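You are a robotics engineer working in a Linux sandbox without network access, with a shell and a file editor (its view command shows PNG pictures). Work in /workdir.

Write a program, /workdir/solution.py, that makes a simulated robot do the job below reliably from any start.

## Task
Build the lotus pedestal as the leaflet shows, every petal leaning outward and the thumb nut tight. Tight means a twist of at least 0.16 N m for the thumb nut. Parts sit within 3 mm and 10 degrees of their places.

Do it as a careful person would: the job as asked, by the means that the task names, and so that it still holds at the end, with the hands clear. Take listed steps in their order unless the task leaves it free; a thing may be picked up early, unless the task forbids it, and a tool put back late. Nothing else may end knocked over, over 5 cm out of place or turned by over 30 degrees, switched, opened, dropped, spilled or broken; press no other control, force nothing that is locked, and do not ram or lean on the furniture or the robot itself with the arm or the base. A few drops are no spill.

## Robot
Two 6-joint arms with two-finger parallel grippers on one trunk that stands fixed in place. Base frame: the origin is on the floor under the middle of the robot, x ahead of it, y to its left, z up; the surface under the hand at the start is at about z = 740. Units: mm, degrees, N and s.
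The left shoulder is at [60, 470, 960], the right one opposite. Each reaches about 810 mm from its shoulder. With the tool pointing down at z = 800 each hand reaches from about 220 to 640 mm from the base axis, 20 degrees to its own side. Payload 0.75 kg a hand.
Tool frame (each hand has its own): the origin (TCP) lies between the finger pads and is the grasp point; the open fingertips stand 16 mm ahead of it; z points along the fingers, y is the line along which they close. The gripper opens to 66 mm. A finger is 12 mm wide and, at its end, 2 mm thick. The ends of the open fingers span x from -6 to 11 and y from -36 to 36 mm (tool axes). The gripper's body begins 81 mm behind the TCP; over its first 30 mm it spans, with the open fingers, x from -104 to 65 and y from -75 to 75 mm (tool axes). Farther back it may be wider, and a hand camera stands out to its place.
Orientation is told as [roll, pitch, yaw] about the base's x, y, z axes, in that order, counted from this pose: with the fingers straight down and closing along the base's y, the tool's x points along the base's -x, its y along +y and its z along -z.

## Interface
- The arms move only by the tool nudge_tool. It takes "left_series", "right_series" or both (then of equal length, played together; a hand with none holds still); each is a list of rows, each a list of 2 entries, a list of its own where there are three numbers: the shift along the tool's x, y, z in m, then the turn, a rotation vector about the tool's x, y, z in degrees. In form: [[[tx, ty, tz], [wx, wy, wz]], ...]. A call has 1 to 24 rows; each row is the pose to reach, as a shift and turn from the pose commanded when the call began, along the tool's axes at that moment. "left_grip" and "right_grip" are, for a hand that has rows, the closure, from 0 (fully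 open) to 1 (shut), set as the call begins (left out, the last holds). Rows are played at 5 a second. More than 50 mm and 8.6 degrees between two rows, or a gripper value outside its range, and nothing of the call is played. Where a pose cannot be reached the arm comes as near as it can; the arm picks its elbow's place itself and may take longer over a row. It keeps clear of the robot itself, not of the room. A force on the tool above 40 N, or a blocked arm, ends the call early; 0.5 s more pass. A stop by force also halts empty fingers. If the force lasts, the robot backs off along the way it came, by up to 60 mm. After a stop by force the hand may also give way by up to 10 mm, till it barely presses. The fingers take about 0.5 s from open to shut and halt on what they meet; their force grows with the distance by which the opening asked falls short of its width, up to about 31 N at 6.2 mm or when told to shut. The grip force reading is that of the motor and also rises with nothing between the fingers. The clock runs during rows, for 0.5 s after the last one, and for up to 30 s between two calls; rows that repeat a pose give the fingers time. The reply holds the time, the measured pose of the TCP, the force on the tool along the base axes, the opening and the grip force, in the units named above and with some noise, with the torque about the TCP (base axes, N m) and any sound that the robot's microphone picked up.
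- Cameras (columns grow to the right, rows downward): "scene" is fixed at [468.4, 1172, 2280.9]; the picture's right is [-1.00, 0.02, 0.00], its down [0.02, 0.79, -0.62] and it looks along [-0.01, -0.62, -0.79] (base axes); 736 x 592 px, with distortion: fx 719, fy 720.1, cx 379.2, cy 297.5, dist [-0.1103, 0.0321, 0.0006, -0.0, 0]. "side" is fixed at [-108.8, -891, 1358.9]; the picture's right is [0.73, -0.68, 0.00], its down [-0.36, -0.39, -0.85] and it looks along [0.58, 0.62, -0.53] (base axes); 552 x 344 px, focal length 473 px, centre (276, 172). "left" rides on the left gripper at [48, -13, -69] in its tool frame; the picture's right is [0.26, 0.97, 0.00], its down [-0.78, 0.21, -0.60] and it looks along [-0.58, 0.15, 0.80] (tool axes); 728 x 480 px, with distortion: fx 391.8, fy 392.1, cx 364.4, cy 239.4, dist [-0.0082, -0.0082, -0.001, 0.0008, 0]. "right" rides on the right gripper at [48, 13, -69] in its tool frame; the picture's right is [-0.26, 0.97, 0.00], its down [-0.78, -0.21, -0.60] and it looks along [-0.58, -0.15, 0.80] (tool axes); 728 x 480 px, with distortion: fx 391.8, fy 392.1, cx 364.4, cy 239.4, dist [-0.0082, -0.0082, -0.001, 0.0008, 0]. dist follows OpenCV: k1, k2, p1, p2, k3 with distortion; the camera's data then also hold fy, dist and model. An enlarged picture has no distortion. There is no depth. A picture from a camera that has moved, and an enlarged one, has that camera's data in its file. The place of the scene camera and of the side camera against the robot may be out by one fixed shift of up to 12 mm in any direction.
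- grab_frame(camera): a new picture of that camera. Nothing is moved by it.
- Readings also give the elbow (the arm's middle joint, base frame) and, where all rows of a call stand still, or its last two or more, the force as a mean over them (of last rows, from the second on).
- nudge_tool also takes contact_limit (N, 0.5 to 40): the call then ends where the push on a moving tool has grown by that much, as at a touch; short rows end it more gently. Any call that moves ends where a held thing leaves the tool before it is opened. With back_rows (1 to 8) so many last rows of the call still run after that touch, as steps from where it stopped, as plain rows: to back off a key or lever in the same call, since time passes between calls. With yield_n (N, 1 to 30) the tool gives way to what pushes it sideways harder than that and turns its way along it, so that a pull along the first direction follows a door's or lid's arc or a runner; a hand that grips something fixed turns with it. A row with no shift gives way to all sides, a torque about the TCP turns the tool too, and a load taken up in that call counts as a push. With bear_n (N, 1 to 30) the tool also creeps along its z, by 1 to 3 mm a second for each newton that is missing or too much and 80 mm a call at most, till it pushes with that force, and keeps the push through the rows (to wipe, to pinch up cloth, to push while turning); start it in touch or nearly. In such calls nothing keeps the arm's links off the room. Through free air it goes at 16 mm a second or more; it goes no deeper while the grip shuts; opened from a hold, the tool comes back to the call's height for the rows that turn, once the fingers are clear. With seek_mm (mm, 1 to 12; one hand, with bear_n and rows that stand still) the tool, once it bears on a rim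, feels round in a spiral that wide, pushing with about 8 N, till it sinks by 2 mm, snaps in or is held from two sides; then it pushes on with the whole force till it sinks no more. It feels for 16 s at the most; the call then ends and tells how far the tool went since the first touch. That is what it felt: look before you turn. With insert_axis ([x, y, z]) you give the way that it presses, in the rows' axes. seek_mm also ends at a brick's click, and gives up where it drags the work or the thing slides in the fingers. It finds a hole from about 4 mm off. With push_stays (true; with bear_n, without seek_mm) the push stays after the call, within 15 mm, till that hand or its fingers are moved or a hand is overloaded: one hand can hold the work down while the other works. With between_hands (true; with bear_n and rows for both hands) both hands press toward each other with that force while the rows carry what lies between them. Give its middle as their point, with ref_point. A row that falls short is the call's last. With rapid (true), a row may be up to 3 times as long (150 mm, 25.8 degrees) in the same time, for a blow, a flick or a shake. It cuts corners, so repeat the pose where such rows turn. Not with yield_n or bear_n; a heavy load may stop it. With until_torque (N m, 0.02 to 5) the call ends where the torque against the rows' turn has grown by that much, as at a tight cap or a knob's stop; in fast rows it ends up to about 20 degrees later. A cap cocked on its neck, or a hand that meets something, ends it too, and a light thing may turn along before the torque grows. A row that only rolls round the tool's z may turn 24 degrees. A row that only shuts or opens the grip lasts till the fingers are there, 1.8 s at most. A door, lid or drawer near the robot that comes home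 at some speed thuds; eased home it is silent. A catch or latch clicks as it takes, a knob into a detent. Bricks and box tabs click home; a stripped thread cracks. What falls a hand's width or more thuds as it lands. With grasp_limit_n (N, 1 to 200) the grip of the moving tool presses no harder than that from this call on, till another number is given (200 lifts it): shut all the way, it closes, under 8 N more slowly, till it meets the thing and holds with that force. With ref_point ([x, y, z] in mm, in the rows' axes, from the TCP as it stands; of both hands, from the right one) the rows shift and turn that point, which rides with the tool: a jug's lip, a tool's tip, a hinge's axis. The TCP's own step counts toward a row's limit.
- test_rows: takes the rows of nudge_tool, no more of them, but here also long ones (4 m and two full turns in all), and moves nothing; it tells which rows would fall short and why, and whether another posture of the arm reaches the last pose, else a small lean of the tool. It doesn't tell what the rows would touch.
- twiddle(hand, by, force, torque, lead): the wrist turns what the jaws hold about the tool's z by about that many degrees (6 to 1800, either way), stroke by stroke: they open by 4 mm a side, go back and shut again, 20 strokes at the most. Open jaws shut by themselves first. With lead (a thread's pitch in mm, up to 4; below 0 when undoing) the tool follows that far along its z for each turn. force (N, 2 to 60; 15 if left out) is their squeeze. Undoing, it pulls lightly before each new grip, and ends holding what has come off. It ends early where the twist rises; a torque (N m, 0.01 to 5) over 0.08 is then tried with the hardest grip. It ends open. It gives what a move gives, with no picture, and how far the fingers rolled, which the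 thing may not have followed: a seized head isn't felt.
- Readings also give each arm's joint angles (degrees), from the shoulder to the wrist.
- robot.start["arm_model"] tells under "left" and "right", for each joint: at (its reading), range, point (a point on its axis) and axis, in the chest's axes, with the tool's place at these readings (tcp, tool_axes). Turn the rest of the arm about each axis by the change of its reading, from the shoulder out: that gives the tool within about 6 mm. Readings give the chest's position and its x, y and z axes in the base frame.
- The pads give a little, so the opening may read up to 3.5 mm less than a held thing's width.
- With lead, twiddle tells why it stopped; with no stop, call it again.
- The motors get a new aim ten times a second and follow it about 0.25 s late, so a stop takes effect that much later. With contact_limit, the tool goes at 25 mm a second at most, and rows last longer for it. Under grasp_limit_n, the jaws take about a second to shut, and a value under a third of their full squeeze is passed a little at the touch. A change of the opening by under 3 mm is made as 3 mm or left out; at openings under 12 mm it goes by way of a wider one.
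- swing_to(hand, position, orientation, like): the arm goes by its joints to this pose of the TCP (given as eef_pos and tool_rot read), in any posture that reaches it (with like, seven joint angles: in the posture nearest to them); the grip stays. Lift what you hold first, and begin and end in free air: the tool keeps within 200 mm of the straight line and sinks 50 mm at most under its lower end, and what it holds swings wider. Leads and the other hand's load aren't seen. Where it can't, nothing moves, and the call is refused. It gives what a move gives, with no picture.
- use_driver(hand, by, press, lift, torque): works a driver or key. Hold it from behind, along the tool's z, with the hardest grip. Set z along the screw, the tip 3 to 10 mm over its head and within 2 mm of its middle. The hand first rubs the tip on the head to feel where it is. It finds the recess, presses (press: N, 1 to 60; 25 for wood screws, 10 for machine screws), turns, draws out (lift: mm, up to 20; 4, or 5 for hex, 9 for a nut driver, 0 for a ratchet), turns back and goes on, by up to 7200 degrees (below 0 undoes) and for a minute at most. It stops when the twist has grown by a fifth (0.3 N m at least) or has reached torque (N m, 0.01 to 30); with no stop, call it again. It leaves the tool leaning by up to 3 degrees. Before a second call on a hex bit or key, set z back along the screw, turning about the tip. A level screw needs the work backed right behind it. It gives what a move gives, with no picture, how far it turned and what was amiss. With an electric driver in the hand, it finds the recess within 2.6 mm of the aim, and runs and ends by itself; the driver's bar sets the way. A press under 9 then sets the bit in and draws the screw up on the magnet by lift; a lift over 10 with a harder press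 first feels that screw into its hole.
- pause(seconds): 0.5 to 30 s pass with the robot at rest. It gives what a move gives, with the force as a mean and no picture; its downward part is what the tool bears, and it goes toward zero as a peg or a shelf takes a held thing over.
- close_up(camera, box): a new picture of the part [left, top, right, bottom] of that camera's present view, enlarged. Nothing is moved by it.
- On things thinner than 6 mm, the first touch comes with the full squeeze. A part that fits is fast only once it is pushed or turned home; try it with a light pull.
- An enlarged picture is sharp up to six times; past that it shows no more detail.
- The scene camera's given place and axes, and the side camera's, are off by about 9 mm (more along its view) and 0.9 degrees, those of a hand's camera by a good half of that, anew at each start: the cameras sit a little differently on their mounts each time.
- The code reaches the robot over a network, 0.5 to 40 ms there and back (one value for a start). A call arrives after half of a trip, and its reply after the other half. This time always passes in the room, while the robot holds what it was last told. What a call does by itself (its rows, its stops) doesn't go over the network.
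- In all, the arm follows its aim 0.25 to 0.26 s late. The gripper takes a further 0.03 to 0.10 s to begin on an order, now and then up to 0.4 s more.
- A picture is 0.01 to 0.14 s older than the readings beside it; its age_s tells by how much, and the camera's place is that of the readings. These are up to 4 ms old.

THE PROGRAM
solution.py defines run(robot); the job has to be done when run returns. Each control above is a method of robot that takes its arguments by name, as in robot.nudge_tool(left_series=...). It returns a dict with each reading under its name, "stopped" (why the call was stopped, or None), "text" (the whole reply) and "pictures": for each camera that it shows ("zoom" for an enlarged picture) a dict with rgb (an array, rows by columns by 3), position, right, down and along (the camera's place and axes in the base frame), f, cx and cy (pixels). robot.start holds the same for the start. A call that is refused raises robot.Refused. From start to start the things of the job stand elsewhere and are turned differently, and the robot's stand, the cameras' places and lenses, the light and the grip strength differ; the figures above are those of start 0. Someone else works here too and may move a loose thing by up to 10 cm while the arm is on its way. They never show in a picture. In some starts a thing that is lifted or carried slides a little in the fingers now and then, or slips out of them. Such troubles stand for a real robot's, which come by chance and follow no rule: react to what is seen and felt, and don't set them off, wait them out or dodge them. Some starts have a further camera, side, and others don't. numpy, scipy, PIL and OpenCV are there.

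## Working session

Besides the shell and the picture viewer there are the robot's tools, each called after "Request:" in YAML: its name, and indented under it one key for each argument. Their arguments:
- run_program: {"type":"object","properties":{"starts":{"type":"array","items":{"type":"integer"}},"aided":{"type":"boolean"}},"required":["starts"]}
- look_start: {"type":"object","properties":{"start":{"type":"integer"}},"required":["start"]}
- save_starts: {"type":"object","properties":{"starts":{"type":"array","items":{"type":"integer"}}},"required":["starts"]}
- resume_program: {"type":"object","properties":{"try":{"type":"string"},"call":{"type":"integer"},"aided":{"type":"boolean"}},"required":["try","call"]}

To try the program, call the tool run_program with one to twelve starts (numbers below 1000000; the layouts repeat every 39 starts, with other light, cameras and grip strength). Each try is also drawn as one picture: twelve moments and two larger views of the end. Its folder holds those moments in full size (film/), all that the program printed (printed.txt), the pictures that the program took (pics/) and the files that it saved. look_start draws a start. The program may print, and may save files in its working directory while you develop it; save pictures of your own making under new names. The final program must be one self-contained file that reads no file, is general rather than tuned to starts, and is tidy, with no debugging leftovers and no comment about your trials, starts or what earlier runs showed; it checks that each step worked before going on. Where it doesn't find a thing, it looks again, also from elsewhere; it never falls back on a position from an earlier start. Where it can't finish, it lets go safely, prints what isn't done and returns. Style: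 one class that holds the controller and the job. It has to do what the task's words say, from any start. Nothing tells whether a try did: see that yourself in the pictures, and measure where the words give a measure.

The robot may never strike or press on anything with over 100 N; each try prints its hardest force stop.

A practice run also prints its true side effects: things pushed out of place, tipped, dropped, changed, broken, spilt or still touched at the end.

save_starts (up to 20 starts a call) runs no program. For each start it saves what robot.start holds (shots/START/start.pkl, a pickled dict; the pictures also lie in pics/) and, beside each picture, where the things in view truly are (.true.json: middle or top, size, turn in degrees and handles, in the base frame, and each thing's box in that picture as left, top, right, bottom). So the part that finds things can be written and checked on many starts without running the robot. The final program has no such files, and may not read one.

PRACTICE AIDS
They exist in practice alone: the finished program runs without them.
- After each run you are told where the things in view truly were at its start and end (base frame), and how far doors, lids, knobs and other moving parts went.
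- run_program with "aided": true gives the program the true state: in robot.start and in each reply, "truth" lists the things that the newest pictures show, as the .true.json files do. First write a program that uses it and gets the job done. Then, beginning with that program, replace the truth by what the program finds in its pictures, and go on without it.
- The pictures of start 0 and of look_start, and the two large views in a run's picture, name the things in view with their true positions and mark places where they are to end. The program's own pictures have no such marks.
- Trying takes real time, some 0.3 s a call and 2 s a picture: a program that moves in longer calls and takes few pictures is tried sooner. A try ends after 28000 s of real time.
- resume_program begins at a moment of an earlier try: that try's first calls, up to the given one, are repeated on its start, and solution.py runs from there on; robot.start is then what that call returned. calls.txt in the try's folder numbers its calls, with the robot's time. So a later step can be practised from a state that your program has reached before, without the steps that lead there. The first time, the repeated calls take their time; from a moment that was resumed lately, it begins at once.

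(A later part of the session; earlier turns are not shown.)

```bash
cd /workdir && cat src/h_find.py src/i_handle.py
```

```text
    # ------------------------------------------------------------ finding things
    # A thing's seat is its pose on the base once it is built in, and None until then.

    def shapes(self, spare=()):
        return [(thing.kind.shape, thing.pose) for thing in self.things if not is_one_of(thing, spare)]

    def all_of(self, *kinds):
        return [thing for thing in self.things if is_one_of(thing.kind, kinds)]

    def built(self, *kinds):
        return [thing for thing in (self.all_of(*kinds) if kinds else self.things) if thing.seat is not None]

    def missing(self, kinds):
        held = [arm.load.kind for arm in self.arms.values() if arm.load]
        return [kind for kind in kinds if len(self.all_of(kind)) + is_one_of(kind, held) < kind.count]

    def forget(self, thing):
        self.things = [other for other in self.things if other is not thing]

    def add(self, found, seat=None):
        if found:
            self.things.append(Record(kind=found.kind, pose=found.pose, seat=seat, failures=0))
        return found and self.things[-1]

    def possible(self, found):
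        """Whether a thing could lie so: on something, and not inside another."""
        body = found.kind.solid, found.pose
        known = [(thing.kind.solid, thing.pose) for thing in self.things] + self.fixtures[:1]
        return (-7 < self.clearance([body], known, 9) < 8
                and all(norm(middle_of(found) - middle_of(other)) > 12 for other in self.things))

    def views_of(self, point, views, most=3):
        """Those views that show a point, the ones that have it nearest to their free middle first."""
        leaflets = [(LEAFLET.shape, thing.pose) for thing in self.all_of(LEAFLET)]
        clear = [view for view in views if inside(view, project(view, point), 15)
                 and not hidden(view, point[None], view.covers + leaflets)[0]]
        return sorted(clear, key=lambda view: norm(project(view, point) - view.size * [0.5, 0.3]))[:most]

    def unexplained(self, view):
        """How densely a view shows unknown things on the table about each place, at a quarter of its size."""
        pixels = np.dstack(np.meshgrid(np.arange(0, view.size[0], 4), np.arange(0, view.size[1], 4)))
        colours, points = view.smooth[::4, ::4], on_level(view, pixels, TABLE)
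        local = carry(inverse(self.table), points)
        odd = (local[..., 0] > 4 - self.table_size[0]) & (np.abs(local[..., 1]) < self.table_size[1] / 2 - 12)
        odd &= (local[..., 0] < -4) & (not_green(colours) > 0.5) | (local[..., 0] < 40) & (redness(colours) > 0.9)
        odd &= np.linalg.norm(points - view.pose[:3, 3], axis=2) < 2.2 * (view.pose[2, 3] - TABLE)
        racks = self.all_of(*RACKS)
        odd[odd] = ~hidden(view, points[odd], view.covers + self.shapes(racks))
        pale = odd & (colours[..., 0] < 1.6 * colours[..., 1])
        odd[pale] = ~hidden(view, points[pale], [(rack.kind.shape, rack.pose) for rack in racks])
        scale = view.f / norm(on_level(view, view.middle, TABLE) - view.pose[:3, 3]) / 4
        return cv2.GaussianBlur(odd.astype(np.float32), (0, 0), max(7 * scale, 0.5)), scale

    def explain(self, views, kinds, least):
        """Seeks missing things of these kinds wherever a view is at least that dense with the unknown."""
        for view in views:
            tried = []
            while len(tried) < 14 and self.missing(kinds):
                density, scale = self.unexplained(view)
                for place in tried:
                    cv2.circle(density, place, int(22 * scale), 0, -1)
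                _, most, _, place = cv2.minMaxLoc(density)
                if most < least:
                    break
                tried.append(place)
                pixel = np.array(place) * 4.0
                colours = cv2.getRectSubPix(view.smooth, (int(60 * scale) + 1,) * 2, tuple(pixel))
                likely = [kind for kind in self.missing(kinds) if kind.tint(colours).mean() > 0.12]
                seeing = self.views_of(on_level(view, pixel, TABLE + 8), views)
                if likely and (is_one_of(view, seeing[:2]) or least < 0.5):
                    more = [other for other in seeing if other is not view][:2]
                    self.add(identify([view, *more], pixel, likely, self.shapes(), self.possible))

    def search_racks(self, views, standing):
        """Petals on a rack have nearly its colour, so they are sought by their edges alone."""
        for rack in self.all_of(*RACKS):
            for kind, slot in [(kind, slot) for kind in PETALS for slot in rack.kind.slots] if standing else ():
                pose = rack.pose @ slot @ turn(Y * 4)
                seeing = self.views_of(carry(pose, kind.solid.middle), views)
                taken = any(norm(thing.pose[:3, 3] - pose[:3, 3]) < 12 for thing in self.all_of(*PETALS))
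                if seeing and self.missing([kind]) and not taken:
                    found = fit_across(seeing, kind, pose, [2, 2, 1.5, 3, 3, 3], self.shapes())
                    self.add(found.support > 0.62 and found.share > 0.35 and found)
            seeing = [] if standing else self.views_of(middle_of(rack), views)
            for first, view in enumerate(seeing):
                while self.missing(LOOSE) and self.add(identify(
                        seeing[first:] + seeing[:first], project(view, middle_of(rack)), self.missing(LOOSE),
                        self.shapes(), self.possible, TABLE + rack.kind.height, reach=100)):
                    pass

    def discover(self, views):
        """Finds the things in the views that aren't known yet, the big ones first."""
        self.explain(views, [*RACKS, *LOOSE], 0.995)
        self.search_racks(views, standing=True)
        for least in (0.55, 0.28):
            self.explain(views, [*RACKS, *LOOSE], least)
        self.search_racks(views, standing=False)

    def review(self, views, point, radius):
        """Checks the loose things around a point against fresh views, and finds those that have moved."""
        doubtful = []
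        for thing in self.all_of(*RACKS, *LOOSE):
            seeing = self.views_of(middle_of(thing), views)
            if seeing and thing.seat is None and norm(middle_of(thing) - point) < radius + thing.kind.solid.radius:
                found = fit_across(seeing, thing.kind, thing.pose, slack_of(thing), self.shapes([thing]))
                if found.support > 0.72 and found.share > 0.3:
                    thing.pose = found.pose
                elif found.share > 0.45:
                    doubtful.append((thing, found, seeing[0]))
                    self.forget(thing)
        known = list(self.things)
        self.discover(views)
        for thing, found, view in doubtful:
            new = [other for other in self.all_of(thing.kind) if not is_one_of(other, known)
                   and norm(middle_of(other) - middle_of(thing)) < 25]
            colours = cv2.getRectSubPix(view.smooth, (21, 21), tuple(project(view, middle_of(thing))))
            if new:
                new[0].failures = thing.failures
            elif self.missing([thing.kind]) and (found.support > 0.55 or greenness(colours).mean() < 0.3
                                                 and not is_one_of(thing.kind, LOOSE)):
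                self.things.append(thing)

    def map_room(self, views):
        """Finds the table's top, the wall behind it and the leaflet."""
        (along, across), yaw = outline_of_table(views)
        self.table = upright(about_z(yaw) @ [along[1], across.mean(), TABLE], yaw)
        self.table_size = along[1] - along[0], across[1] - across[0]
        self.fixtures = [(WALL_SOLID, self.table), (PLATFORM_SOLID, np.eye(4))]
        guess = self.table @ shift(X * -200)
        guesses = [(LEAFLET, guess @ turn(Z * angle), ON_A_LEVEL) for angle in range(-9, 10, 3)]
        near = sorted(views, key=lambda view: -edge_points(view, LEAFLET.shape, guess).length)[:4]
        found = [best_match(near[k:] + near[:k], guesses, 70, self.shapes(), tried=2) for k in range(len(near))]
        self.add(max(found, key=lambda match: match.support if match else 0))

    def survey(self, arm, swerve=0.0):
        """Pictures that cover the arm's half of the table; swerve shifts them all a little."""
        self.park(self.other(arm))
        views = []
        for x, y, rise, roll in ((580, 130, 88, -30), (580, 580, 88, -30), (380, 570, 88, 170), (480, 480, 88, 150),
                                 (630, 380, 70, -150), (330, 330, 88, 150), (280, 180, 88, 150)):
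            target = np.array([x + swerve, (y - swerve) * arm.side, TABLE])
            poses = (self.looking_pose(arm, target, self.azimuth_of(arm, target), rise - less, 380 - abs(swerve),
                                       roll * arm.side, 150) for less in (0, 7, 14, 22, 30))
            if any(self.travel(arm, pose, width=None if arm.load else 66) for pose in poses):
                views.append(self.look(arm))
        return views

    def search_for(self, kind):
        """Looks the table over for a part that isn't where it was, from new places each time."""
        self.searches += 1
        for side in (kind.side, -kind.side):
            if len(self.all_of(kind)) == len(self.built(kind)):
                self.review(self.survey(self.arms[side], 45 * np.sin(2.4 * self.searches)), self.base.pose[:3, 3], 1000)
        need(len(self.all_of(kind)) > len(self.built(kind)), f"no {kind.name} is to be seen")

    # ------------------------------------------------------------ picking up and laying down

    def inspect(self, arm, thing):
        """Looks at a loose thing and its neighbours from near by; the thing as it is now."""
        middle, views = middle_of(thing), []
        toward = self.azimuth_of(arm, middle)
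        wishes = [((75 - rise) / 30 + abs(aside) / 100 + distance / 150, toward + aside, rise, distance)
                  for rise in (75, 62, 50, 40) for aside in (0, 40, -40, 90, -90, 180) for distance in (190, 240, 300)]
        points = carry(thing.pose, thing.kind.solid.dots[::6])
        views.append(need(self.look_at(arm, points, wishes, [thing]), f"can't get a look at the {thing.kind.name}"))
        self.review(views, middle, 70)
        if thing.failures or not (is_one_of(thing, self.things) and lies_level(thing)):
            first = unit(views[0].pose[:3, 3] - middle)
            wishes = [(abs(angle_between(first, heading(toward + aside, rise)) - 40) / 10 + distance / 150,
                       toward + aside, rise, distance) for rise in (85, 70, 55, 40) for aside in range(-180, 180, 30)
                      for distance in (190, 250)]
            views += filter(None, [self.look_at(arm, points, wishes, [thing])])
            thing = self.identify_afresh(thing, views)
        near = [other for other in self.all_of(thing.kind) if other.seat is None and norm(middle_of(other) - middle) < 40]
        return min(need(near, f"the {thing.kind.name} isn't where it was"), key=lambda t: norm(middle_of(t) - middle))

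    def identify_afresh(self, thing, views):
        """Weighs what is known of a thing against a new search for it in the views."""
        near = [other for other in self.all_of(thing.kind)
                if other.seat is None and norm(middle_of(other) - middle_of(thing)) < 30]
        if near:
            thing = min(near, key=lambda other: norm(middle_of(other) - middle_of(thing)))
            self.forget(thing)
        found = [identify(order, project(order[0], middle_of(thing)), [thing.kind], self.shapes(), self.possible)
                 for order in (views, views[::-1])[:len(views)]]
        kept = fit_across(views, thing.kind, thing.pose, [4, 4, 4, 7, 7, 7], self.shapes())
        best = max(filter(None, [kept, *found]), key=lambda match: match.support + 0.02 * lies_level(match))
        if best.support > 0.55 and self.missing([thing.kind]):
            thing.pose = best.pose
            self.things.append(thing)
        self.discover(views)
        return thing

    def clear_grasps(self, arm, thing, grasps, most=400):
        """Those grasps of a thing for which there is reach and room, about the cheapest first."""
        others, body = self.obstacles(arm, [thing]), [(thing.kind.solid, thing.pose)]
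        others = [other for other in others if gap_between(other, body[0], 420) < 420 or other[0] is WALL_SOLID]
        for grasp in grasps:
            grasp.pose, grasp.opening = thing.pose @ inverse(grasp.hold), min(grasp.width + 2 * grasp.spare, 66)
        for grasp in self.ranked(arm, grasps)[:most]:
            poses = [grasp.pose @ shift(-Z * back) for back in (0, 12, 26)]
            grasp.room = self.room_for(arm, poses, grasp.opening, others)
            if grasp.room > 0.5 and self.room_for(arm, [grasp.pose @ shift(-Z * STAND_OFF)], 66, others + body) > 3:
                grasp.cost += (1 - grasp.room / 10) ** 2 * 1.5
                yield grasp

    def take(self, arm, thing, grasp):
        """Looks once more from close by, grips the thing and lifts it clear."""
        kind, name = thing.kind, thing.kind.name
        need(self.bring(arm, grasp.pose @ shift(-Z * STAND_OFF), width=66), f"no way to the {name}")
        view = self.look(arm, corners_of(kind, thing.pose), 12)
        found = fit_across([view], kind, thing.pose, slack_of(thing), self.shapes([thing]))
        if found.share > 0.25:
            need(found.support > 0.5, f"the {name} isn't where it was")
            thing.pose = found.pose
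        pose = thing.pose @ inverse(grasp.hold)
        need(self.glide(arm, pose @ shift(-Z * 13), width=grasp.opening), f"can't reach the {name}")
        self.settle(arm, pose @ shift(-Z * 13), tolerance=1.3, tries=2)
        self.glide(arm, pose, 9, free=False)
        self.settle(arm, pose, tolerance=1.2, tries=1)
        if not -5.5 < self.grip(arm, 0) - grasp.width < 3 or arm.width < 0.4 * grasp.width:
            self.let_go(arm, grasp.opening)
            need(False, f"the grip on the {name} failed")
        self.forget(thing)
        arm.load = Record(kind=kind, hold=grasp.hold, width=arm.width, by_faces=grasp.by_faces)
        self.draw_back(arm, [Z * 16, Z * 50], [Z * 16, Z * 25 - pose[:3, 2] * 40], [-pose[:3, 2] * 50])
        need(arm.load, f"the {name} slipped")
        if not grasp.by_faces:
            self.measure_load(arm, [self.look(arm, corners_of(kind, self.tool(arm) @ arm.load.hold))], [3, 3, 3, 6, 6, 6])

    def draw_back(self, arm, *ways, width=None):
        """Moves the tool away by the first of the ways, each a list of shifts, that is in reach."""
        here = self.tool(arm)
        for way in ways:
            poses = [here] + [shift(step) @ here for step in way]
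            lines = [self.line(arm, a, b) for a, b in zip(poses, poses[1:])]
            if all(lines):
                return self.follow({arm.side: sum(lines, [])}, 18, False, width=width)
        return False

    def let_go(self, arm, opening, way=None):
        """Opens the jaws and draws the hand back, along the fingers unless told otherwise."""
        arm.load = None
        self.grip(arm, opening)
        way = -self.tool(arm)[:3, 2] if way is None else way
        self.draw_back(arm, [way * 55], [way * 25, way * 35 + 30 * Z], [way * 25])

    def measure_load(self, arm, views, slack):
        """Learns from the views how the part sits in the jaws; tells how well they bear it out."""
        load = need(arm.load, "a part slipped from the jaws")
        expected, shapes = self.tool(arm) @ load.hold, self.shapes()
        found = fit_across(views, load.kind, expected, slack, shapes)
        if found.support < 0.55:
            pivot = self.tool(arm) @ shift(TIP)
            slips = [turn(axis * angle) for axis in (X, Y) for angle in (-28, -13, 13, 28)] + [shift(Z * 7), shift(Z * 14)]
            guesses = [(load.kind, pivot @ slip @ inverse(pivot) @ expected, [5, 5, 5, 9, 9, 9]) for slip in slips]
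            slipped = best_match(views, guesses, 8, shapes, lambda match: match.length > 0.6 * found.length, 10)
            found = slipped if slipped and slipped.support > max(found.support + 0.1, 0.6) else found
        if found.support > 0.5:
            load.hold = inverse(self.tool(arm)) @ found.pose
        return found.support

    def free_places(self, arm, radius):
        """Places on the table that are easy to reach, as (cost, point); open ones cost less."""
        places = np.array([[x, y * arm.side, TABLE + 6] for x in range(300, 660, 20) for y in range(150, 640, 20)])
        room = np.min([distances(*body, places) for body in self.obstacles()], axis=0) - radius
        edge = carry(inverse(self.table), places)[:, 0] + self.table_size[0] - radius
        span = np.linalg.norm((places - shoulder_of(arm.side))[:, :2], axis=1)
        costs = np.clip(1 - room / 50, 0, 9) ** 2 * 3 + np.clip(1 - edge / 70, 0, 9) ** 2 * 3 + ((span - 440) / 130) ** 2
        return [(costs[k], places[k]) for k in np.argsort(costs) if room[k] > 4 and edge[k] > 0]

    def lay_down(self, arm):
        """Puts what the hand holds on a free place, as near to its usual attitude as the hold allows."""
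        load = arm.load
        kind, obstacles = load.kind, self.obstacles(arm)
        usual = usual_attitudes(kind)[0]
        tool = usual @ inverse(load.hold)
        steepness = angle_between(tool[:3, 2], -Z)
        axis = unit(cross(tool[:3, 2], -Z) + 1e-6 * X)
        for extra, lean in enumerate([0] + [steepness - most for most in (50, 35, 15) if most < steepness]):
            attitude = rested(kind, turn(axis * lean) @ usual, TABLE + 1)
            attitude = shift(-carry(attitude, kind.solid.middle) * [1, 1, 0]) @ attitude
            options = [Record(cost=cost, part=upright(place * [1, 1, 0], yaw) @ attitude)
                       for cost, place in self.free_places(arm, kind.solid.radius)[:60:3] for yaw in range(0, 360, 20)]
            for option in options:
                option.pose = option.part @ inverse(load.hold)
            for option in self.ranked(arm, options)[:60]:
                for height in (0, 2, 5):
                    pose = shift(Z * height) @ option.pose
                    if (self.room_for(arm, [pose], min(load.width + 16, 66), obstacles) > 3
                            and self.travel(arm, shift(Z * 35) @ pose)):
                        need(arm.load, f"the {kind.name} slipped")
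                        self.glide(arm, pose, 12, free=False)
                        self.let_go(arm, load.width + 16)
                        return self.add(Record(kind=kind, pose=option.part))
        need(False, f"there is no place to lay the {kind.name} down")

    def drag(self, arm, thing):
        """Draws a thing that can't be gripped along the wall and out from it, under the fingertips."""
        kind, obstacles = thing.kind, self.obstacles(arm, [thing])
        spot = carry(thing.pose @ kind.blade, [1, 0, -2]) if is_one_of(kind, PETALS) else middle_of(thing)
        if not is_one_of(kind, PETALS):
            spot[2] = corners_of(kind, thing.pose)[:, 2].max()
        outward, along = -self.table[:3, 0], self.table[:3, 1] * arm.side

        def gap_at(way):
            return self.clearance([(kind.solid, shift(way) @ thing.pose)], obstacles, 25, table=False)

        def awkwardness(first, second):
            end = spot + first + second
            depth = -carry(inverse(self.table), end)[0]
            span = norm((end - shoulder_of(arm.side))[:2])
            return (max(span - 560, 0) / 25 + max(105 - depth, 0) / 18 + max(depth + 70 - self.table_size[0], 0) / 10
                    + (25 - gap_at(first + second)) / 10 + norm(first) / 150 + norm(second) / 150)

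        ways = [(along * a + outward * drift, outward * b) for a in range(-100, 301, 20) for b in range(0, 161, 20)
                for drift in (0, 10, -10, 22, -22)[:5 if a else 1] if abs(a) + b > 30]
        least = min(gap_at(np.zeros(3)), 0) - 4
        toward = self.azimuth_of(arm, spot)
        for first, second in sorted(ways, key=lambda way: awkwardness(*way))[:250]:
            path = [*np.linspace(0 * first, first, 2 + int(norm(first) / 15)),
                    *np.linspace(first, first + second, 2 + int(norm(second) / 15))]
            if any(gap_at(way) < least for way in path):
                continue
            options = [Record(cost=(tilt / 40) ** 2 + abs(aside) / 60,
                              pose=shift(spot) @ inverse(hub_hold((0, 0), toward + aside, tilt, flip)))
                       for tilt in (0, 15, 25, 35, 45, 55) for aside in (0, 20, -20, 40, -40) for flip in (0, 180)]
            for option in self.ranked(arm, options):
                poses = [shift(way) @ option.pose for way in path]
                if (self.room_for(arm, poses + [option.pose @ shift(-Z * 40)], 0, obstacles) > 1
                        and self.reach(arm, shift(-Z * 8) @ option.pose) is not None):
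                    need(self.travel(arm, shift(Z * 12) @ option.pose @ shift(-Z * 25), width=0), f"no way to the {kind.name}")
                    self.glide(arm, shift(Z * 8) @ option.pose)
                    self.settle(arm, shift(Z * 8) @ option.pose, tolerance=1.5, tries=2)
                    pressed = [self.reach(arm, shift(-Z * 7) @ pose) for pose in poses]
                    self.follow({arm.side: pressed[:1]}, 8, False)
                    self.follow({arm.side: [joints for joints in pressed if joints is not None]}, 10, False)
                    self.draw_back(arm, [Z * 20, Z * 55], [Z * 20 - option.pose[:3, 2] * 30])
                    thing.pose = shift(first + second) @ thing.pose
                    return
        need(False, f"the {kind.name} can be neither gripped nor drawn out")
```

```bash
cd /workdir && cat src/j_stack.py src/m_job.py
```

```text
    # ------------------------------------------------------------ the base and its post

    def put_base(self, pose):
        for thing in self.built():
            thing.pose = pose @ thing.seat

    def assembly(self):
        """The base with all that is built onto it, as one kind of thing."""
        return Record(shape=joined([(thing.kind.shape, thing.seat) for thing in self.built()]), tint=None)

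    def watch(self, arm, frame_points=None):
        """Takes a free hand to where it has the whole base in view, out of the other's way."""
        toward = self.azimuth_of(arm, self.base.pose[:3, 3])
        wishes = [(abs(aside) / 30 + abs(rise - 38) / 20, toward + aside * arm.side, rise, 370)
                  for aside in (10, -10, 30) for rise in (38, 50)]
        points = carry(self.base.pose, [[0, 0, 60], [0, 0, POST_TOP]])
        frame_points = self.base_frame() if frame_points is None else frame_points
        return need(self.look_at(arm, points, wishes, self.built(), frame_points), "can't get a look at the base")

    def base_frame(self):
        return carry(self.base.pose, np.vstack([circle(95, 0, 8), circle(60, POST_TOP + 30, 8)]))

    def locate_base(self, arm, view=None):
        """Brings the base's pose up to date from where the arm watches it, and seeks it if it was moved."""
        whole, others = self.assembly(), self.shapes(self.built())
        holder = self.other(arm)
        others += [(holder.load.kind.shape, self.tool(holder) @ holder.load.hold)] if holder.load else []
        view = view or self.look(arm, self.base_frame())
        found = fit_across([view], whole, self.base.pose, [5, 5, 1.5, 0.4, 0.4, 4], others)
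        if found.support < 0.62:
            guesses = [(whole, self.base.pose @ turn(Z * yaw), ON_A_LEVEL) for yaw in range(-180, 180, 6)]
            wide = self.look(arm)
            sought = best_match([wide], guesses if self.built(*PETALS) else guesses[25:35], 130, [], tried=8)
            found = sought if sought and sought.support > found.support + 0.05 else found
            need(found.support > 0.5, "the base isn't to be seen")
            self.put_base(upright([*found.pose[:2, 3], TABLE], bearing(found.pose[:2, 0])))
            self.review([wide], self.base.pose[:3, 3], 60)
        self.put_base(upright([*found.pose[:2, 3], TABLE], bearing(found.pose[:2, 0])))
        return view

    def true_view(self, view, things, others=()):
        """Corrects a view's camera so that it sees built things where they are known to be."""
        whole = Record(shape=joined([(thing.kind.shape, thing.seat) for thing in things]), tint=None)
        middle = shift(carry(self.base.pose, whole.shape.points).mean(0) * [0, 0, 1] - Z * TABLE)
        whole.shape = joined([(whole.shape, inverse(middle))])
        pose = self.base.pose @ middle
        found = fit_across([view], whole, pose, [3, 3, 2.5, 0.5, 0.5, 1.5], [*self.shapes(things), *others])
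        if found.support > 0.5:
            view.pose = pose @ inverse(found.pose) @ view.pose
        return found.support

    def threading(self, arm, kind, hold, width):
        """The best way to lower a part so held over the post, or None."""
        level, obstacles = LEVELS[kind.name], self.obstacles()
        seats = [upright(Z * level, yaw) for yaw in range(0, 360, 60 if kind.period == 60 else 12)]
        options = [Record(cost=0.0, seat=seat, pose=self.base.pose @ shift(Z * (POST_TOP + 14 - level)) @ seat @ inverse(hold))
                   for seat in seats]
        best = None
        for option in self.ranked(arm, options)[:7]:
            seated = self.base.pose @ option.seat @ inverse(hold)
            for option.drop in (0, 6, 12, 20):
                poses = [shift(Z * (option.drop + rise)) @ seated for rise in (0, 15, 35)]
                room = self.room_for(arm, poses, min(width + 10, 66), obstacles)
                if room > 1.5:
                    option.cost += option.drop / 5 + (1 - room / 10) ** 2 + self.strain(arm, self.reach(arm, poses[0]))
                    best = option if best is None or option.cost < best.cost else best
                    break
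        return best

    def plan_hub_grasp(self, arm, thing):
        """The grasp with which a round part is best put on the post; else any, to lay it down better."""
        by_style = {}
        for tilt in (0, 15, 25, 35, 45, 52):
            for flip in (0, 180):
                grasps = hub_grasps(thing.kind, tilt, flip)
                clear = [grasp for _, grasp in zip(range(4), self.clear_grasps(arm, thing, grasps))]
                if clear:
                    by_style[tilt, flip] = min(clear, key=lambda grasp: grasp.cost)
        for (tilt, _), grasp in by_style.items():
            if thing.kind is NUT:
                grasp.cost += tilt
            else:
                way = self.threading(arm, thing.kind, grasp.hold, grasp.width)
                grasp.cost += way.cost + (tilt / 60) ** 2 if way else 20 + tilt / 20
        return min(by_style.values(), key=lambda grasp: grasp.cost, default=None)

    def aim_over_post(self, arm, way):
        """Holds the part just over the post, and measures it against the post with both cameras."""
        load, watcher = arm.load, self.other(arm)
        hover = shift(Z * (POST_TOP + 14 - way.seat[2, 3])) @ self.base.pose @ way.seat
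        need(self.bring(arm, hover @ inverse(load.hold)), "no way to the post")
        need(arm.load, f"the {load.kind.name} slipped")
        part = self.tool(arm) @ load.hold
        top = np.vstack([corners_of(load.kind, part), carry(self.base.pose, circle(45, POST_TOP - 90, 6))])
        views = [self.watch(watcher, top), self.look(arm, top)]
        seen = [self.true_view(view, self.built(), [(load.kind.shape, part)]) for view in views]
        need(max(seen) > 0.5, "the post isn't where it was")
        need(self.measure_load(arm, views, [3, 3, 3, 4, 4, 4]) > 0.5, f"the {load.kind.name} isn't seen in the jaws")

    def lower(self, arm, pose, pace, sway):
        """Lowers the tool to the pose, swaying where it is held up; tells how far above it stays."""
        self.glide(arm, shift(-Z * 1.5) @ pose, pace, free=False)
        for radius in sway:
            short = self.tool(arm)[2, 3] - pose[2, 3]
            if short < 2.0 or not arm.load:
                break
            press = shift(Z * max(short - 7, -3)) @ pose
            around = [moved(press, np.r_[heading(angle) * radius, 0, 0, 1.2 * radius * np.sin(np.radians(2 * angle + 40))])
                      for angle in range(0, 361, 45)] + [press]
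            route = [joints for joints in (self.reach(arm, place) for place in around) if joints is not None]
            self.follow({arm.side: route or [self.joints(arm)]}, 2 * radius, False)
            if self.tool(arm)[2, 3] - pose[2, 3] < short - 2:
                self.glide(arm, shift(-Z * 2.5) @ pose, pace, free=False)
        return self.tool(arm)[2, 3] - pose[2, 3]

    def put_on_post(self, arm):
        """Lowers the held round part over the post, down to its seat."""
        load, watcher = arm.load, self.other(arm)
        kind, level = load.kind, LEVELS[load.kind.name]
        self.locate_base(watcher, self.watch(watcher))
        way = self.threading(arm, kind, load.hold, load.width)
        if way is None:
            return self.lay_down(arm)
        self.aim_over_post(arm, way)
        seated = self.base.pose @ way.seat @ inverse(load.hold)
        over = shift(Z * (POST_TOP - 8 - level)) @ seated
        self.glide(arm, shift(Z * 12) @ over)
        self.settle(arm, shift(Z * 12) @ over, load.hold[:3, 3])
        short = self.lower(arm, shift(Z * max(168 - level, 0)) @ seated, 9, (1.5, 3))
        if short < 4 and level + way.drop < 168:
            short = self.lower(arm, shift(Z * way.drop) @ seated, 14, (1.5, 1.5, 2.5))
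        if short > 5 and arm.load and self.tool(arm)[2, 3] - seated[2, 3] > 165 - level:
            self.glide(arm, shift(Z * 25) @ over, 14, free=False)
            need(False, f"the {kind.name} doesn't go over the post")
        self.let_go(arm, load.width + 12)
        self.confirm_seated(watcher, kind, way.seat)

    def confirm_seated(self, watcher, kind, seat):
        """Takes a part for built in, if the watching hand sees it on its seat."""
        pose = self.base.pose @ seat
        view = self.look(watcher, self.base_frame())
        thing = self.add(Record(kind=kind, pose=pose), seat)
        self.locate_base(watcher, view)
        self.true_view(view, self.built())
        found = fit_across([view], kind, thing.pose, [1, 1, 5, 1, 1, 3], self.shapes([thing]))
        if found.support < 0.55 or found.pose[2, 3] - pose[2, 3] > 2.5:
            self.forget(thing)
            need(False, f"the {kind.name} isn't on its seat")

    def shift_base(self, arm, target):
        """Lifts the base a little by its post and sets it down at the target; False if the arm can't."""
        obstacles = self.obstacles(arm, self.built())
        lift = 8 if self.base_can_slide(target, obstacles) else 42
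        change = step_between(self.base.pose, target)
        options = [Record(cost=(tilt / 25) ** 2, hold=hub_hold((16, 171), azimuth, tilt, flip))
                   for azimuth in range(30, 390, 60) for tilt in (0, 12, 25, 40) for flip in (0, 180)[:2 if tilt else 1]]
        for option in options:
            option.pose = self.base.pose @ inverse(option.hold)
            end = self.reach(arm, target @ inverse(option.hold))
            option.cost += np.inf if end is None else self.strain(arm, end)
        stack = [(thing.kind.solid, thing.pose) for thing in self.built()]
        for option in self.ranked(arm, options):
            poses = [shift(Z * lift) @ moved(self.base.pose, change * part) @ inverse(option.hold)
                     for part in np.linspace(0, 1, 3 + int(max(norm(change[:3]) / 15, abs(change[5]) / 8)))]
            route = [self.reach(arm, pose) for pose in poses]
            away = unit(Z * 0.3 - option.pose[:3, 2])
            if (option.cost == np.inf or self.room_for(arm, poses, 30, obstacles) < 4
                    or np.abs(np.diff(route, axis=0)).max() > 35
                    or self.room_for(arm, [shift(away * back) @ option.pose for back in (0, 20, 44)], 34, stack) < 1
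                    or not self.travel(arm, shift(away * 44) @ option.pose, width=40)):
                continue
            self.carry_base(arm, option.hold, target, route, away)
            return True
        return False

    def base_can_slide(self, target, obstacles):
        return all(self.clearance([(BASE.solid, shift(Z * 4) @ between(self.base.pose, target, part))], obstacles,
                                  5, table=False) >= 4 for part in np.linspace(0, 1, 9))

    def carry_base(self, arm, hold, target, route, away):
        view = self.look(arm, carry(self.base.pose, np.vstack([circle(45, 110, 6), circle(5, POST_TOP, 6)])))
        camera = view.pose
        need(self.true_view(view, self.built()) > 0.5, "the base isn't where it was")
        error = shift(carry(camera @ inverse(view.pose), carry(self.base.pose, Z * 175)) - carry(self.base.pose, Z * 175))
        grip = error @ self.base.pose @ inverse(hold)
        self.glide(arm, grip, 16, width=34)
        self.settle(arm, grip, tolerance=1.3, tries=2)
        if not 11 < self.grip(arm, 0) < 19.5:
            self.let_go(arm, 40, away)
            need(False, "the grip on the post failed")
        sag = np.array([0, -1.0, -0.55, 0, 0, 0])
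        self.follow({arm.side: [joints + sag for joints in route]}, 12, False)
        self.follow({arm.side: self.line(arm, self.tool(arm), target @ inverse(hold)) or route[-1:]}, 5, False)
        self.put_base(target)
        self.let_go(arm, 36, away)

    def base_place(self):
        """The nearest free place for the base at which the right hand can stand upright over its post."""
        here = self.base.pose[:3, 3]
        places = np.array([here + [x, y, 8] for x in range(-160, 161, 8) for y in range(-240, 241, 8)])
        room = np.min([distances(*body, places) for body in self.obstacles(spare=self.built())], axis=0) - 87
        edge = carry(inverse(self.table), places)[:, 0] + self.table_size[0]
        right, left = (np.linalg.norm((places - shoulder_of(side))[:, :2], axis=1) for side in (-1, 1))
        way = np.linalg.norm((places - here)[:, :2], axis=1)
        costs = ((np.maximum(right - 530, 0) / 14) ** 2 + (np.maximum(left - 630, 0) / 45) ** 2 + (np.maximum(88 - edge, 0) / 12) ** 2
                 + (np.maximum(28 - room, 0) / 14) ** 2 + 99 * (room < 5) * (way > 0) + way / 200 + 0.8 * (way > 0))
        return places[costs.argmin()] - 8 * Z

    def arrange_base(self, yaw=0.0):
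        """Brings the base to a handy place and turns it by yaw, with the right hand if that is free."""
        arm = self.arms[1 if self.arms[-1].load else -1]
        watcher = self.other(arm)
        self.locate_base(*([arm, self.watch(arm)] if watcher.load else [watcher, self.watch(watcher)]))
        place = self.base_place()
        for part in (1, 0.5):
            target = between(self.base.pose, upright(place, bearing(self.base.pose[:2, 0]) + yaw), part)
            if norm(step_between(self.base.pose, target)) < 1 or self.shift_base(arm, target):
                return self.locate_base(*([arm, self.watch(arm)] if watcher.load else [watcher]))
        need(False, "the base can't be moved")

    # ------------------------------------------------------------ the job

    def fetch(self, kind):
        """Picks up the handiest loose part of a kind, or draws it to where it can be picked up."""
        if len(self.all_of(kind)) == len(self.built(kind)):
            self.search_for(kind)

        def nearest_arm(thing):
            return self.arms[1 if middle_of(thing)[1] > -40 * kind.side else -1]

        def trouble(thing):
            middle = middle_of(thing)
            return (150 * thing.failures + norm((middle - shoulder_of(nearest_arm(thing).side))[:2]) - 4 * middle[2]
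                    - 0.5 * abs(middle[1]) + 3 * max(carry(inverse(self.table), middle)[0] + 100, 0))

        thing = min((thing for thing in self.all_of(kind) if thing.seat is None), key=trouble)
        arm = nearest_arm(thing)
        if is_one_of(kind, PETALS):
            standing = angle_between(thing.pose[:3, 2], Z) < 15 and thing.pose[2, 3] > TABLE + 14
            self.face_slot_to(arm if standing else self.other(arm), kind)
        try:
            thing = self.inspect(arm, thing)
            grasp = (self.plan_petal_grasp if is_one_of(kind, PETALS) else self.plan_hub_grasp)(arm, thing)
            if grasp is None:
                self.drag(arm, thing)
            else:
                self.take(arm, thing, grasp)
        finally:
            thing.failures += 1

    def advance(self, kind):
        """Does the next thing that brings a part of this kind toward its seat."""
        arm = next((arm for arm in self.arms.values() if arm.load), None)
        if arm is None:
            self.fetch(kind)
        elif kind is NUT:
            self.screw_on(arm)
        elif not is_one_of(kind, PETALS):
            self.put_on_post(arm)
        elif arm.load.by_faces:
            self.insert(arm)
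        else:
            self.hand_over(arm)

    def fit_all(self, kind):
        """Builds in all parts of a kind, starting anew wherever a step goes wrong."""
        trouble, tries = "it took too many tries", 0
        while len(self.built(kind)) < kind.count:
            done, tries = len(self.built(kind)), tries + 1
            need(tries <= PATIENCE, trouble)
            try:
                self.advance(kind)
            except (RuntimeError, self.robot.Refused) as error:
                trouble = str(error)
            tries *= len(self.built(kind)) == done

    def look_around(self):
        self.calibrate()
        views = self.survey(self.arms[-1]) + self.survey(self.arms[1])
        self.map_room(views)
        self.discover(views)
```

```bash
cd /workdir && cat src/k_petal.py; cat w/tail.py w/x3.py w/x4.py w/lg.sh w/sub.py
```

```text
    # ------------------------------------------------------------ petals

    def petal_seats(self, kind):
        """The seats on the base of the slots that are still free."""
        seats = [self.built(kind.ring)[0].seat @ slot for slot in kind.ring.slots]
        return [seat for seat in seats if all(norm((seat - petal.seat)[:3, 3]) > 12 for petal in self.built(kind))]

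    def slotting(self, arm, kind, hold):
        """The best free slot for a petal so held, or None."""
        options = []
        for seat in self.petal_seats(kind):
            aside = wrap(bearing((self.base.pose @ seat)[:2, 0]) - self.azimuth_of(arm, self.base.pose[:3, 3]))
            options.append(Record(cost=(aside / 45) ** 2 + aside * arm.side / -60, seat=seat,
                                  pose=shift(Z * 34) @ self.base.pose @ seat @ inverse(hold)))
        obstacles = self.obstacles()
        return next((option for option in self.ranked(arm, options) if option.cost < 3
                     and self.room_for(arm, [shift(-Z * 34) @ option.pose], 20, obstacles) > 0), None)

    def face_slot_to(self, arm, kind):
        """Turns the base, if need be, until a free slot faces the arm."""
        for _ in range(3):
            if self.slotting(arm, kind, face_hold(kind, 0, 0)) and self.slotting(arm, kind, face_hold(kind, 0, 180)):
                return
            toward = self.azimuth_of(arm, self.base_place())
            asides = np.array([wrap(bearing((self.base.pose @ seat)[:2, 0]) - toward) for seat in self.petal_seats(kind)])
            yaws = np.arange(-150, 151, 5)
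            worth = [np.clip(1.6 - (wrap(asides + yaw) / 40) ** 2, 0, 1.2).sum() - abs(yaw) / 400 for yaw in yaws]
            self.arrange_base(yaws[np.argmax(worth)])
        need(False, "no slot can be brought within reach")

    def receiving(self, arm, kind, hold, width):
        """The face grasps by which the other hand can take a petal that the arm holds so."""
        giver = self.hand_bodies(arm.side, inverse(hold), width) + self.hand_bodies(arm.side, inverse(hold), width + 10)[1:]
        clear = []
        for grasp in face_grasps(kind):
            taker = [body for back in (0, 30) for body in
                     self.hand_bodies(-arm.side, inverse(grasp.hold) @ shift(-Z * back), grasp.width + 2 * grasp.spare)]
            gap = self.clearance(taker, giver, 12, table=False)
            if gap > 3.5:
                grasp.cost += (1 - gap / 12) ** 2
                clear.append(grasp)
        return clear

    def plan_petal_grasp(self, arm, thing):
        """By its faces if the petal stands free; else by its rims, best so that it can be handed over."""
        kind = thing.kind
        grasps = [grasp for _, grasp in zip(range(4), self.clear_grasps(arm, thing, face_grasps(kind))) if grasp.room > 1.5]
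        if not grasps:
            seen = set()
            for grasp in self.clear_grasps(arm, thing, rim_grasps(kind), 600):
                if grasp.style not in seen and len(seen) < 12:
                    seen.add(grasp.style)
                    grasp.cost += min([taking.cost for taking in self.receiving(arm, kind, grasp.hold, grasp.width)], default=2.5)
                    grasps.append(grasp)
                elif len(seen) == 12:
                    break
        return min(grasps, key=lambda grasp: grasp.cost, default=None)

    def meeting(self, arm):
        """Where the arm holds its petal out, and the grasp with which the other hand takes it; or None."""
        load, taker, obstacles = arm.load, self.other(arm), self.obstacles()
        grasps = self.receiving(arm, load.kind, load.hold, load.width)
        front = carry(self.table, [-self.table_size[0], 0, 0])[0]
        options = []
        for place in ([front + x, self.base.pose[1, 3] + y * arm.side, z] for x in (80, 140) for y, z in ((130, 990), (40, 1040), (170, 930))):
            for grasp in grasps:
                for aside, rise, roll in np.ndindex(5, 4, 8):
                    pointing = heading(self.azimuth_of(taker, place) + 130 + 25 * aside, -5 - 20 * rise)
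                    pose = frame(place, pointing, Z) @ turn(Z * 45 * roll)
                    giving = self.reach(arm, pose @ grasp.hold @ inverse(load.hold))
                    if giving is not None:
                        cost = grasp.cost + self.strain(arm, giving) + (place[2] - 930) / 400
                        options.append(Record(cost=cost + np.abs(giving - self.joints(arm)).max() / 400, pose=pose, grasp=grasp, giving=giving))
        for option in self.ranked(taker, options)[:150]:
            poses = [option.pose @ shift(-Z * back) for back in (0, 30, 62)]
            offer = tool_of(arm.side, option.giving)
            forearm = self.arm_bodies(arm, option.giving)[3:4]
            if (self.room_for(arm, [offer, offer @ shift(-Z * 55)], 66, obstacles, 20) >= 20
                    and self.room_for(taker, poses, 30, obstacles + forearm, 20) >= 20
                    and self.slotting(taker, load.kind, option.grasp.hold)):
                return offer, option.grasp
        return None

    def hand_over(self, arm):
        """Passes a petal, held by its rims, to the other hand, which takes it by its faces."""
        load, taker, kind = arm.load, self.other(arm), arm.load.kind
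        meeting = self.meeting(arm)
        if meeting is None:
            return self.lay_down(arm)
        offer, grasp = meeting
        need(self.bring(arm, offer), "no way to the other hand")
        need(arm.load, f"the {kind.name} slipped")
        opening = grasp.width + 2 * grasp.spare
        need(self.travel(taker, self.tool(arm) @ load.hold @ inverse(grasp.hold) @ shift(-Z * 62), width=opening),
             "no way to the other hand")
        view = self.look(arm, corners_of(kind, self.tool(arm) @ load.hold))
        need(self.measure_load(arm, [view], [2, 2, 2, 4, 4, 4]) > 0.5, f"the {kind.name} isn't seen in the jaws")
        pose = self.tool(arm) @ load.hold @ inverse(grasp.hold)
        need(self.glide(taker, pose @ shift(-Z * 45)) and self.glide(taker, pose, 14), "the hands don't meet")
        self.settle(taker, pose, tolerance=1.0, tries=2)
        if not 0.3 * grasp.width < self.grip(taker, 0) < grasp.width + 3:
            self.let_go(taker, opening)
            need(False, f"the other hand missed the {kind.name}")
        taker.load = Record(kind=kind, hold=grasp.hold, width=taker.width, by_faces=True)
        self.let_go(arm, load.width + 12)
        need(taker.load, f"the {kind.name} slipped")
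        self.grip(arm, 66)
        self.measure_load(taker, [self.look(arm, corners_of(kind, self.tool(taker) @ grasp.hold))], [3, 3, 3, 7, 7, 7])

    def slot_views(self, watcher, kind, seat, hover):
        """Two close views of a slot and the tenon over it, from well apart."""
        slot = self.base.pose @ seat
        points = np.vstack([carry(slot, rectangle(6.5, 11, 0.5)), carry(hover, rectangle(7, 14, -TENON)),
                            carry(hover, rectangle(9, 19, 2))])
        shown = np.vstack([corners_of(kind, hover), corners_of(kind.ring, self.built(kind.ring)[0].pose)])
        toward, views = self.azimuth_of(watcher, slot[:3, 3]), []
        for _ in range(2):
            taken = [view.pose[:3, 3] - slot[:3, 3] for view in views]
            wishes = [(abs(rise - 35) / 50 + distance / 120
                       + sum(max(60 - angle_between(eye * [1, 1, 0], heading(toward + aside)), 0) / 12 for eye in taken)
                       + (not taken) * (abs(aside) < 30) * 0.4,
                       toward + aside, rise, distance)
                      for aside in range(-75, 91, 15) for rise in (22, 35, 50) for distance in (170, 220)]
            views += filter(None, [self.look_at(watcher, points, wishes, frame_points=shown)])
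        return need(views, "can't get a look at the slot")

    def insert(self, arm):
        """Sets the petal that the arm holds by its faces into a slot, while the other hand watches."""
        load, watcher, kind = arm.load, self.other(arm), arm.load.kind
        self.locate_base(watcher, self.watch(watcher))
        if not self.slotting(arm, kind, load.hold):
            self.face_slot_to(arm, kind)
        way = need(self.slotting(arm, kind, load.hold), "no slot is within reach")
        need(self.bring(arm, way.pose), "no way to the slot")
        need(arm.load, f"the {kind.name} slipped")
        self.glide(arm, shift(-Z * 13) @ way.pose)
        views = self.slot_views(watcher, kind, way.seat, self.tool(arm) @ load.hold)
        seat = self.sight_slot(views, arm, way.seat)
        seated = self.base.pose @ seat @ inverse(load.hold)
        tenon = carry(load.hold, -Z * TENON)
        self.glide(arm, shift(Z * (TENON + 3)) @ seated, 10)
        self.settle(arm, shift(Z * (TENON + 3)) @ seated, tenon, 0.7, 4)
        short = self.lower(arm, seated, 5, (1.3, 2.3))
        need(arm.load, f"the {kind.name} slipped")
        view = self.look(watcher, np.vstack([corners_of(kind, self.base.pose @ seat), corners_of(kind.ring, self.built(kind.ring)[0].pose)]))
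        self.true_view(view, self.built(BASE, kind.ring, *PETALS), [(kind.shape, self.tool(arm) @ load.hold)])
        support = self.measure_load(arm, [view], [2, 2, 2, 4, 4, 4])
        left = (inverse(self.base.pose @ seat) @ self.tool(arm) @ load.hold)[:3, 3]
        if short > 4.5 or support > 0.6 and (left[2] > 4.5 or norm(left[:2]) > 4):
            self.glide(arm, shift(Z * 30) @ seated, 10, free=False)
            need(False, f"the {kind.name} missed its slot")
        self.let_go(arm, load.width + 16)
        self.confirm_petal(watcher, kind, seat)

    def sight_slot(self, views, arm, seat):
        """Measures the ring's turn on the post, and the held petal against it; the slot's seat as it is seen."""
        load = arm.load
        ring, held = self.built(load.kind.ring)[0], [(load.kind.shape, self.tool(arm) @ load.hold)]
        seen = [self.true_view(view, self.built(), held) for view in views]
        need(max(seen) > 0.5, "the base isn't where it was")
        found = fit_across(views, ring.kind, ring.pose, [0.4, 0.4, 0.4, 0.3, 0.3, 2.5], self.shapes([ring]) + held, 3)
        play = turn(Z * wrap(bearing(found.pose[:2, 0]) - bearing(ring.pose[:2, 0])))
        for thing in self.built(ring.kind, load.kind):
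            thing.seat = play @ thing.seat
        self.put_base(self.base.pose)
        for view in views:
            self.true_view(view, self.built(BASE, ring.kind, load.kind), held)
        need(self.measure_load(arm, views, [3, 3, 3, 5, 5, 5]) > 0.5, f"the {load.kind.name} isn't seen in the jaws")
        return play @ seat

    def confirm_petal(self, watcher, kind, seat):
        """Takes a petal for built in, if the watching hand sees it down in its slot."""
        pose = self.base.pose @ seat @ turn(Y * 3)
        view = self.look(watcher, corners_of(kind, pose), 35)
        self.true_view(view, self.built(), [(kind.shape, pose)])
        found = fit_across([view], kind, pose, [1, 1, 3, 2, 4, 2], self.shapes())
        need(found.support > 0.5 and found.pose[2, 3] - pose[2, 3] < 3.5, f"the {kind.name} isn't down in its slot")
        self.add(found, seat @ turn(Y * turn_of(inverse(self.base.pose @ seat) @ found.pose)[1]))
        self.put_base(self.base.pose)



# ======================= development harness
import pickle, time, sys, os, traceback
exec(open('/workdir/w/draw.py').read())
class Spy:
    def __init__(s,robot): s.r=robot; s.start=robot.start; s.Refused=robot.Refused; s.log=[]; s.n=0; s.last=robot.start; s.truth=robot.start.get('truth'); s.t0=time.time()
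    def __getattr__(s,name):
        def call(**kw):
            if name not in('grab_frame','close_up'): flush_snaps()
            s.n+=1; r=getattr(s.r,name)(**kw); e={k:v for k,v in r.items() if k not in('pictures','truth')}; e['call']=name; e['n']=s.n
            e['kw']={k:(v if 'series' not in k else len(v)) for k,v in kw.items()}; s.log.append(e)
            if 'time_s' in r: s.last=r
            if 'truth' in r: s.truth=r['truth']
            if r.get('stopped'): note('STOPPED',name,r['stopped'])
            for line in r.get('text','').split('\n'):
                if 'sound' in line or 'heard' in line: note('SOUND',line)
            return r
        return call
LOG=open('log.txt','w'); SPY=None; VIEWS=[]; PENDING=[]; B=None; STACKN=[]; KINDS={k.name:k for k in [BASE,LEAFLET,*RACKS,*LOOSE]}
def short(x):
    if isinstance(x,(float,np.floating)): return f'{x:.2f}'
    if isinstance(x,np.ndarray): return short(np.r_[x[:3,3],turn_of(x)]) if x.shape==(4,4) else '['+' '.join(f'{v:.1f}' for v in x.ravel()[:8])+']'
    if isinstance(x,Record):
        if hasattr(x,'smooth'): return f'view{getattr(x,"n","")}'
        if hasattr(x,'name'): return x.name
        if hasattr(x,'kind') and hasattr(x,'pose'): return f'{getattr(x.kind,"name","")}@{short(x.pose[:3,3])}'
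        return '{'+' '.join(f'{k}={short(v)}' for k,v in vars(x).items() if k in('style','cost','room','drop','width','opening'))+'}'
    if isinstance(x,(list,tuple)): return '('+','.join(short(v) for v in x[:6])+')'
    return str(x)
def note(*a):
    print(f"[{SPY.n} {SPY.last['time_s']:.0f}s]"+' '*len(STACKN),*[short(x) for x in a],file=LOG,flush=True)
def world(b):
    return dict(things=[(t.kind.name,t.pose,t.seat) for t in b.things],loads={s:(a.load.kind.name,a.load.hold,a.load.width,a.load.by_faces) for s,a in b.arms.items() if a.load},table=b.table,table_size=b.table_size,
                arms={s:{k:v for k,v in vars(a).items() if k not in('lens','load')} for s,a in b.arms.items()})
def flush_snaps():
    while PENDING:
        v,V=PENDING.pop(0); V['world']=world(B); V['true_pose']=v.pose
        if v.smooth is None or B.table is None: continue
        bodies=B.shapes()+[(a.load.kind.shape,B.tool(a)@a.load.hold) for a in B.arms.values() if a.load]
        cv2.imwrite(f'd{v.n:04d}.jpg',label(draw(v,bodies),f'{v.n} {V["tag"]}'),[1,80])
_look=LotusBuilder.look
def look(self,arm,*a,**k):
    v=_look(self,arm,*a,**k); v.n=SPY.n
    V=dict(n=SPY.n,side=arm.side,read=arm.read,pose=v.pose,reported=v.reported,f=v.f,middle=v.middle,tools={s:self.tool(x) for s,x in self.arms.items()},widths={s:x.width for s,x in self.arms.items()},truth=SPY.truth,tag=STACKN[-1] if STACKN else None,before=world(self))
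    VIEWS.append(V); PENDING.append((v,V))
    return v
LotusBuilder.look=look
_play=LotusBuilder.play
def play(self,aims,*a,**k):
    r=_play(self,aims,*a,**k); SPY.log[-1]['aim']={s:a.aim.copy() for s,a in self.arms.items()}; SPY.log[-1]['read']={s:a.read.copy() for s,a in self.arms.items()}; SPY.log[-1]['tag']=STACKN[-1] if STACKN else None
    return r
LotusBuilder.play=play
def traced(name,enter):
    f=getattr(LotusBuilder,name)
    def g(self,*a,**k):
        if enter: note('>',name,*a[:3]); STACKN.append(name)
        t0=time.process_time(); h=[x.load.hold for x in a[:1] if name=='measure_load' and x.load]
        try: r=f(self,*a,**k)
        except Exception as e:
            if not getattr(e,'told',0): note('!!',name,repr(e)); e.told=1; flush_snaps()
            raise
        finally:
            if enter: STACKN.pop()
        dt=time.process_time()-t0
        if not enter: note(name,*[x for x in a[:1] if isinstance(x,Record)],'->',r,*([step_between(h[0],a[0].load.hold)] if h and a[0].load else []),*([f'cpu {dt:.0f}'] if dt>3 else []))
        return r
    setattr(LotusBuilder,name,g)
for n in 'calibrate survey search_for inspect take lay_down drag put_on_post confirm_seated arrange_base shift_base hand_over insert confirm_petal screw_on fetch locate_base'.split():
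    if hasattr(LotusBuilder,n): traced(n,True)
for n in 'plan_hub_grasp plan_petal_grasp measure_load true_view lower settle grip meeting add identify_afresh'.split(): traced(n,False)
_advance=LotusBuilder.advance; CHECK={}
def advance(self,kind):
    CHECK[SPY.n]=world(self); dump(self)
    return _advance(self,kind)
LotusBuilder.advance=advance
def dump(b):
    pickle.dump(SPY.log,open('log.pkl','wb')); pickle.dump(dict(views=VIEWS,checks=CHECK,cal={s:(a.offsets,a.mount) for s,a in b.arms.items()}),open('views.pkl','wb'))
def restore(b,W):
    b.things=[Record(kind=KINDS[n],pose=p,seat=s,failures=0) for n,p,s in W['things']]; b.base=b.all_of(BASE)[0]; b.table,b.table_size=W['table'],W['table_size']
    b.fixtures=[(WALL_SOLID,b.table),(PLATFORM_SOLID,np.eye(4))]
    for s,a in b.arms.items():
        vars(a).update({k:v for k,v in W['arms'][s].items() if k not in('read','width')}); l=W['loads'].get(s); a.load=l and Record(kind=KINDS[l[0]],hold=l[1],width=l[2],by_faces=l[3])
def run(robot):
    global SPY,B
    SPY=Spy(robot)
    if 'arm_model' not in robot.start or robot.start.get('time_s',1)>0:
        SPY.start=SPY.last=dict(robot.pause(seconds=0.5)); SPY.start['pictures']={c:pickle.load(open('/workdir/shots/0/start.pkl','rb'))['pictures'][c] for c in('left','right')}
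    B=b=LotusBuilder(SPY)
    try: experiment(b)
    except RuntimeError as e: print('gave up:',e)
    except Exception: print(traceback.format_exc()[-500:]); note(traceback.format_exc())
    flush_snaps(); dump(b)
    print('built',len(b.built())-1,'calls',SPY.n,'sim',SPY.last['time_s'],'real',round(time.time()-SPY.t0),'cpu',round(time.process_time()))
PATIENCE=7
def experiment(b):
    b.look_around()
    for kind in (SKIRT,BEAD,PLATE,WIDE_RING): b.fit_all(kind)
    b.arrange_base()
    for kind in (LARGE_PETAL,NARROW_RING,COLLAR,SMALL_PETAL,POD): b.fit_all(kind)
    CHECK[SPY.n]=world(b)
def experiment(b):
    restore(b,pickle.load(open('/workdir/runs/013_start0/views.pkl','rb'))['checks'][210])
    R,L=b.arms[-1],b.arms[1]; kind=R.load.kind
    b.park(L)
    done=0
    for name,d in (('side',Y),('side2',-Y),('back',heading(0,-30)),('under',-Z),('b45',heading(50,-20)),('f45',heading(130,-10)),('u45',heading(90,-45)),('b-45',heading(-50,10)),('front',heading(180,0))):
        best=None
        for az,rise,roll,rl in np.ndindex(5,4,12,12):
            sight=heading(100+15*az,-5+20*rise); place=np.array([360,90,1030.])
            P=frame(place,sight,Z)@turn(Z*30*roll)@inverse(frame([0,0,0],d,[.3,.5,.8]))
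            tp=P@inverse(R.load.hold); j=b.reach(R,tp)
            if j is None: continue
            lp=b.looking_pose(L,carry(P,[8,0,14]),100+15*az,-5+20*rise,175,30*rl-180,130); k=b.reach(L,lp)
            if k is None: continue
            c=b.strain(R,j)+b.strain(L,k)
            if (best is None or c<best[0]) and b.clearance(b.arm_bodies(L,k),b.arm_bodies(R,j)+b.obstacles())>15 and b.clearance(b.arm_bodies(R,j),b.obstacles())>15: best=c,tp,lp
        if best and b.bring(R,best[1]) and b.travel(L,best[2]):
            b.grip(L,66); STACKN.append(name); b.look(L,corners_of(kind,b.tool(R)@R.load.hold),6); STACKN.pop(); done+=1
    print(done)
#!/bin/bash
# lg.sh rundir fromcall [lines]
awk -v f=${2:-0} '{n=substr($1,2)+0; if(n>=f||$1!~/^\[/) print}' /workdir/runs/$1/log.txt | grep -v " add " | grep -v "> locate_base" | cut -c1-150 | head -${3:-70}
def sub(f,a,b):
    f='/workdir/'+f; s=open(f).read(); assert s.count(a)==1,(f,a,s.count(a)); open(f,'w').write(s.replace(a,b))
def between_marks(f,a,b,new):
    """replace from the start of a up to (not including) b"""
    f='/workdir/'+f; s=open(f).read(); assert s.count(a)==1,(f,a,s.count(a)); i=s.index(a); j=s.index(b,i+1) if b else len(s); open(f,'w').write(s[:i]+new+s[j:])
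```

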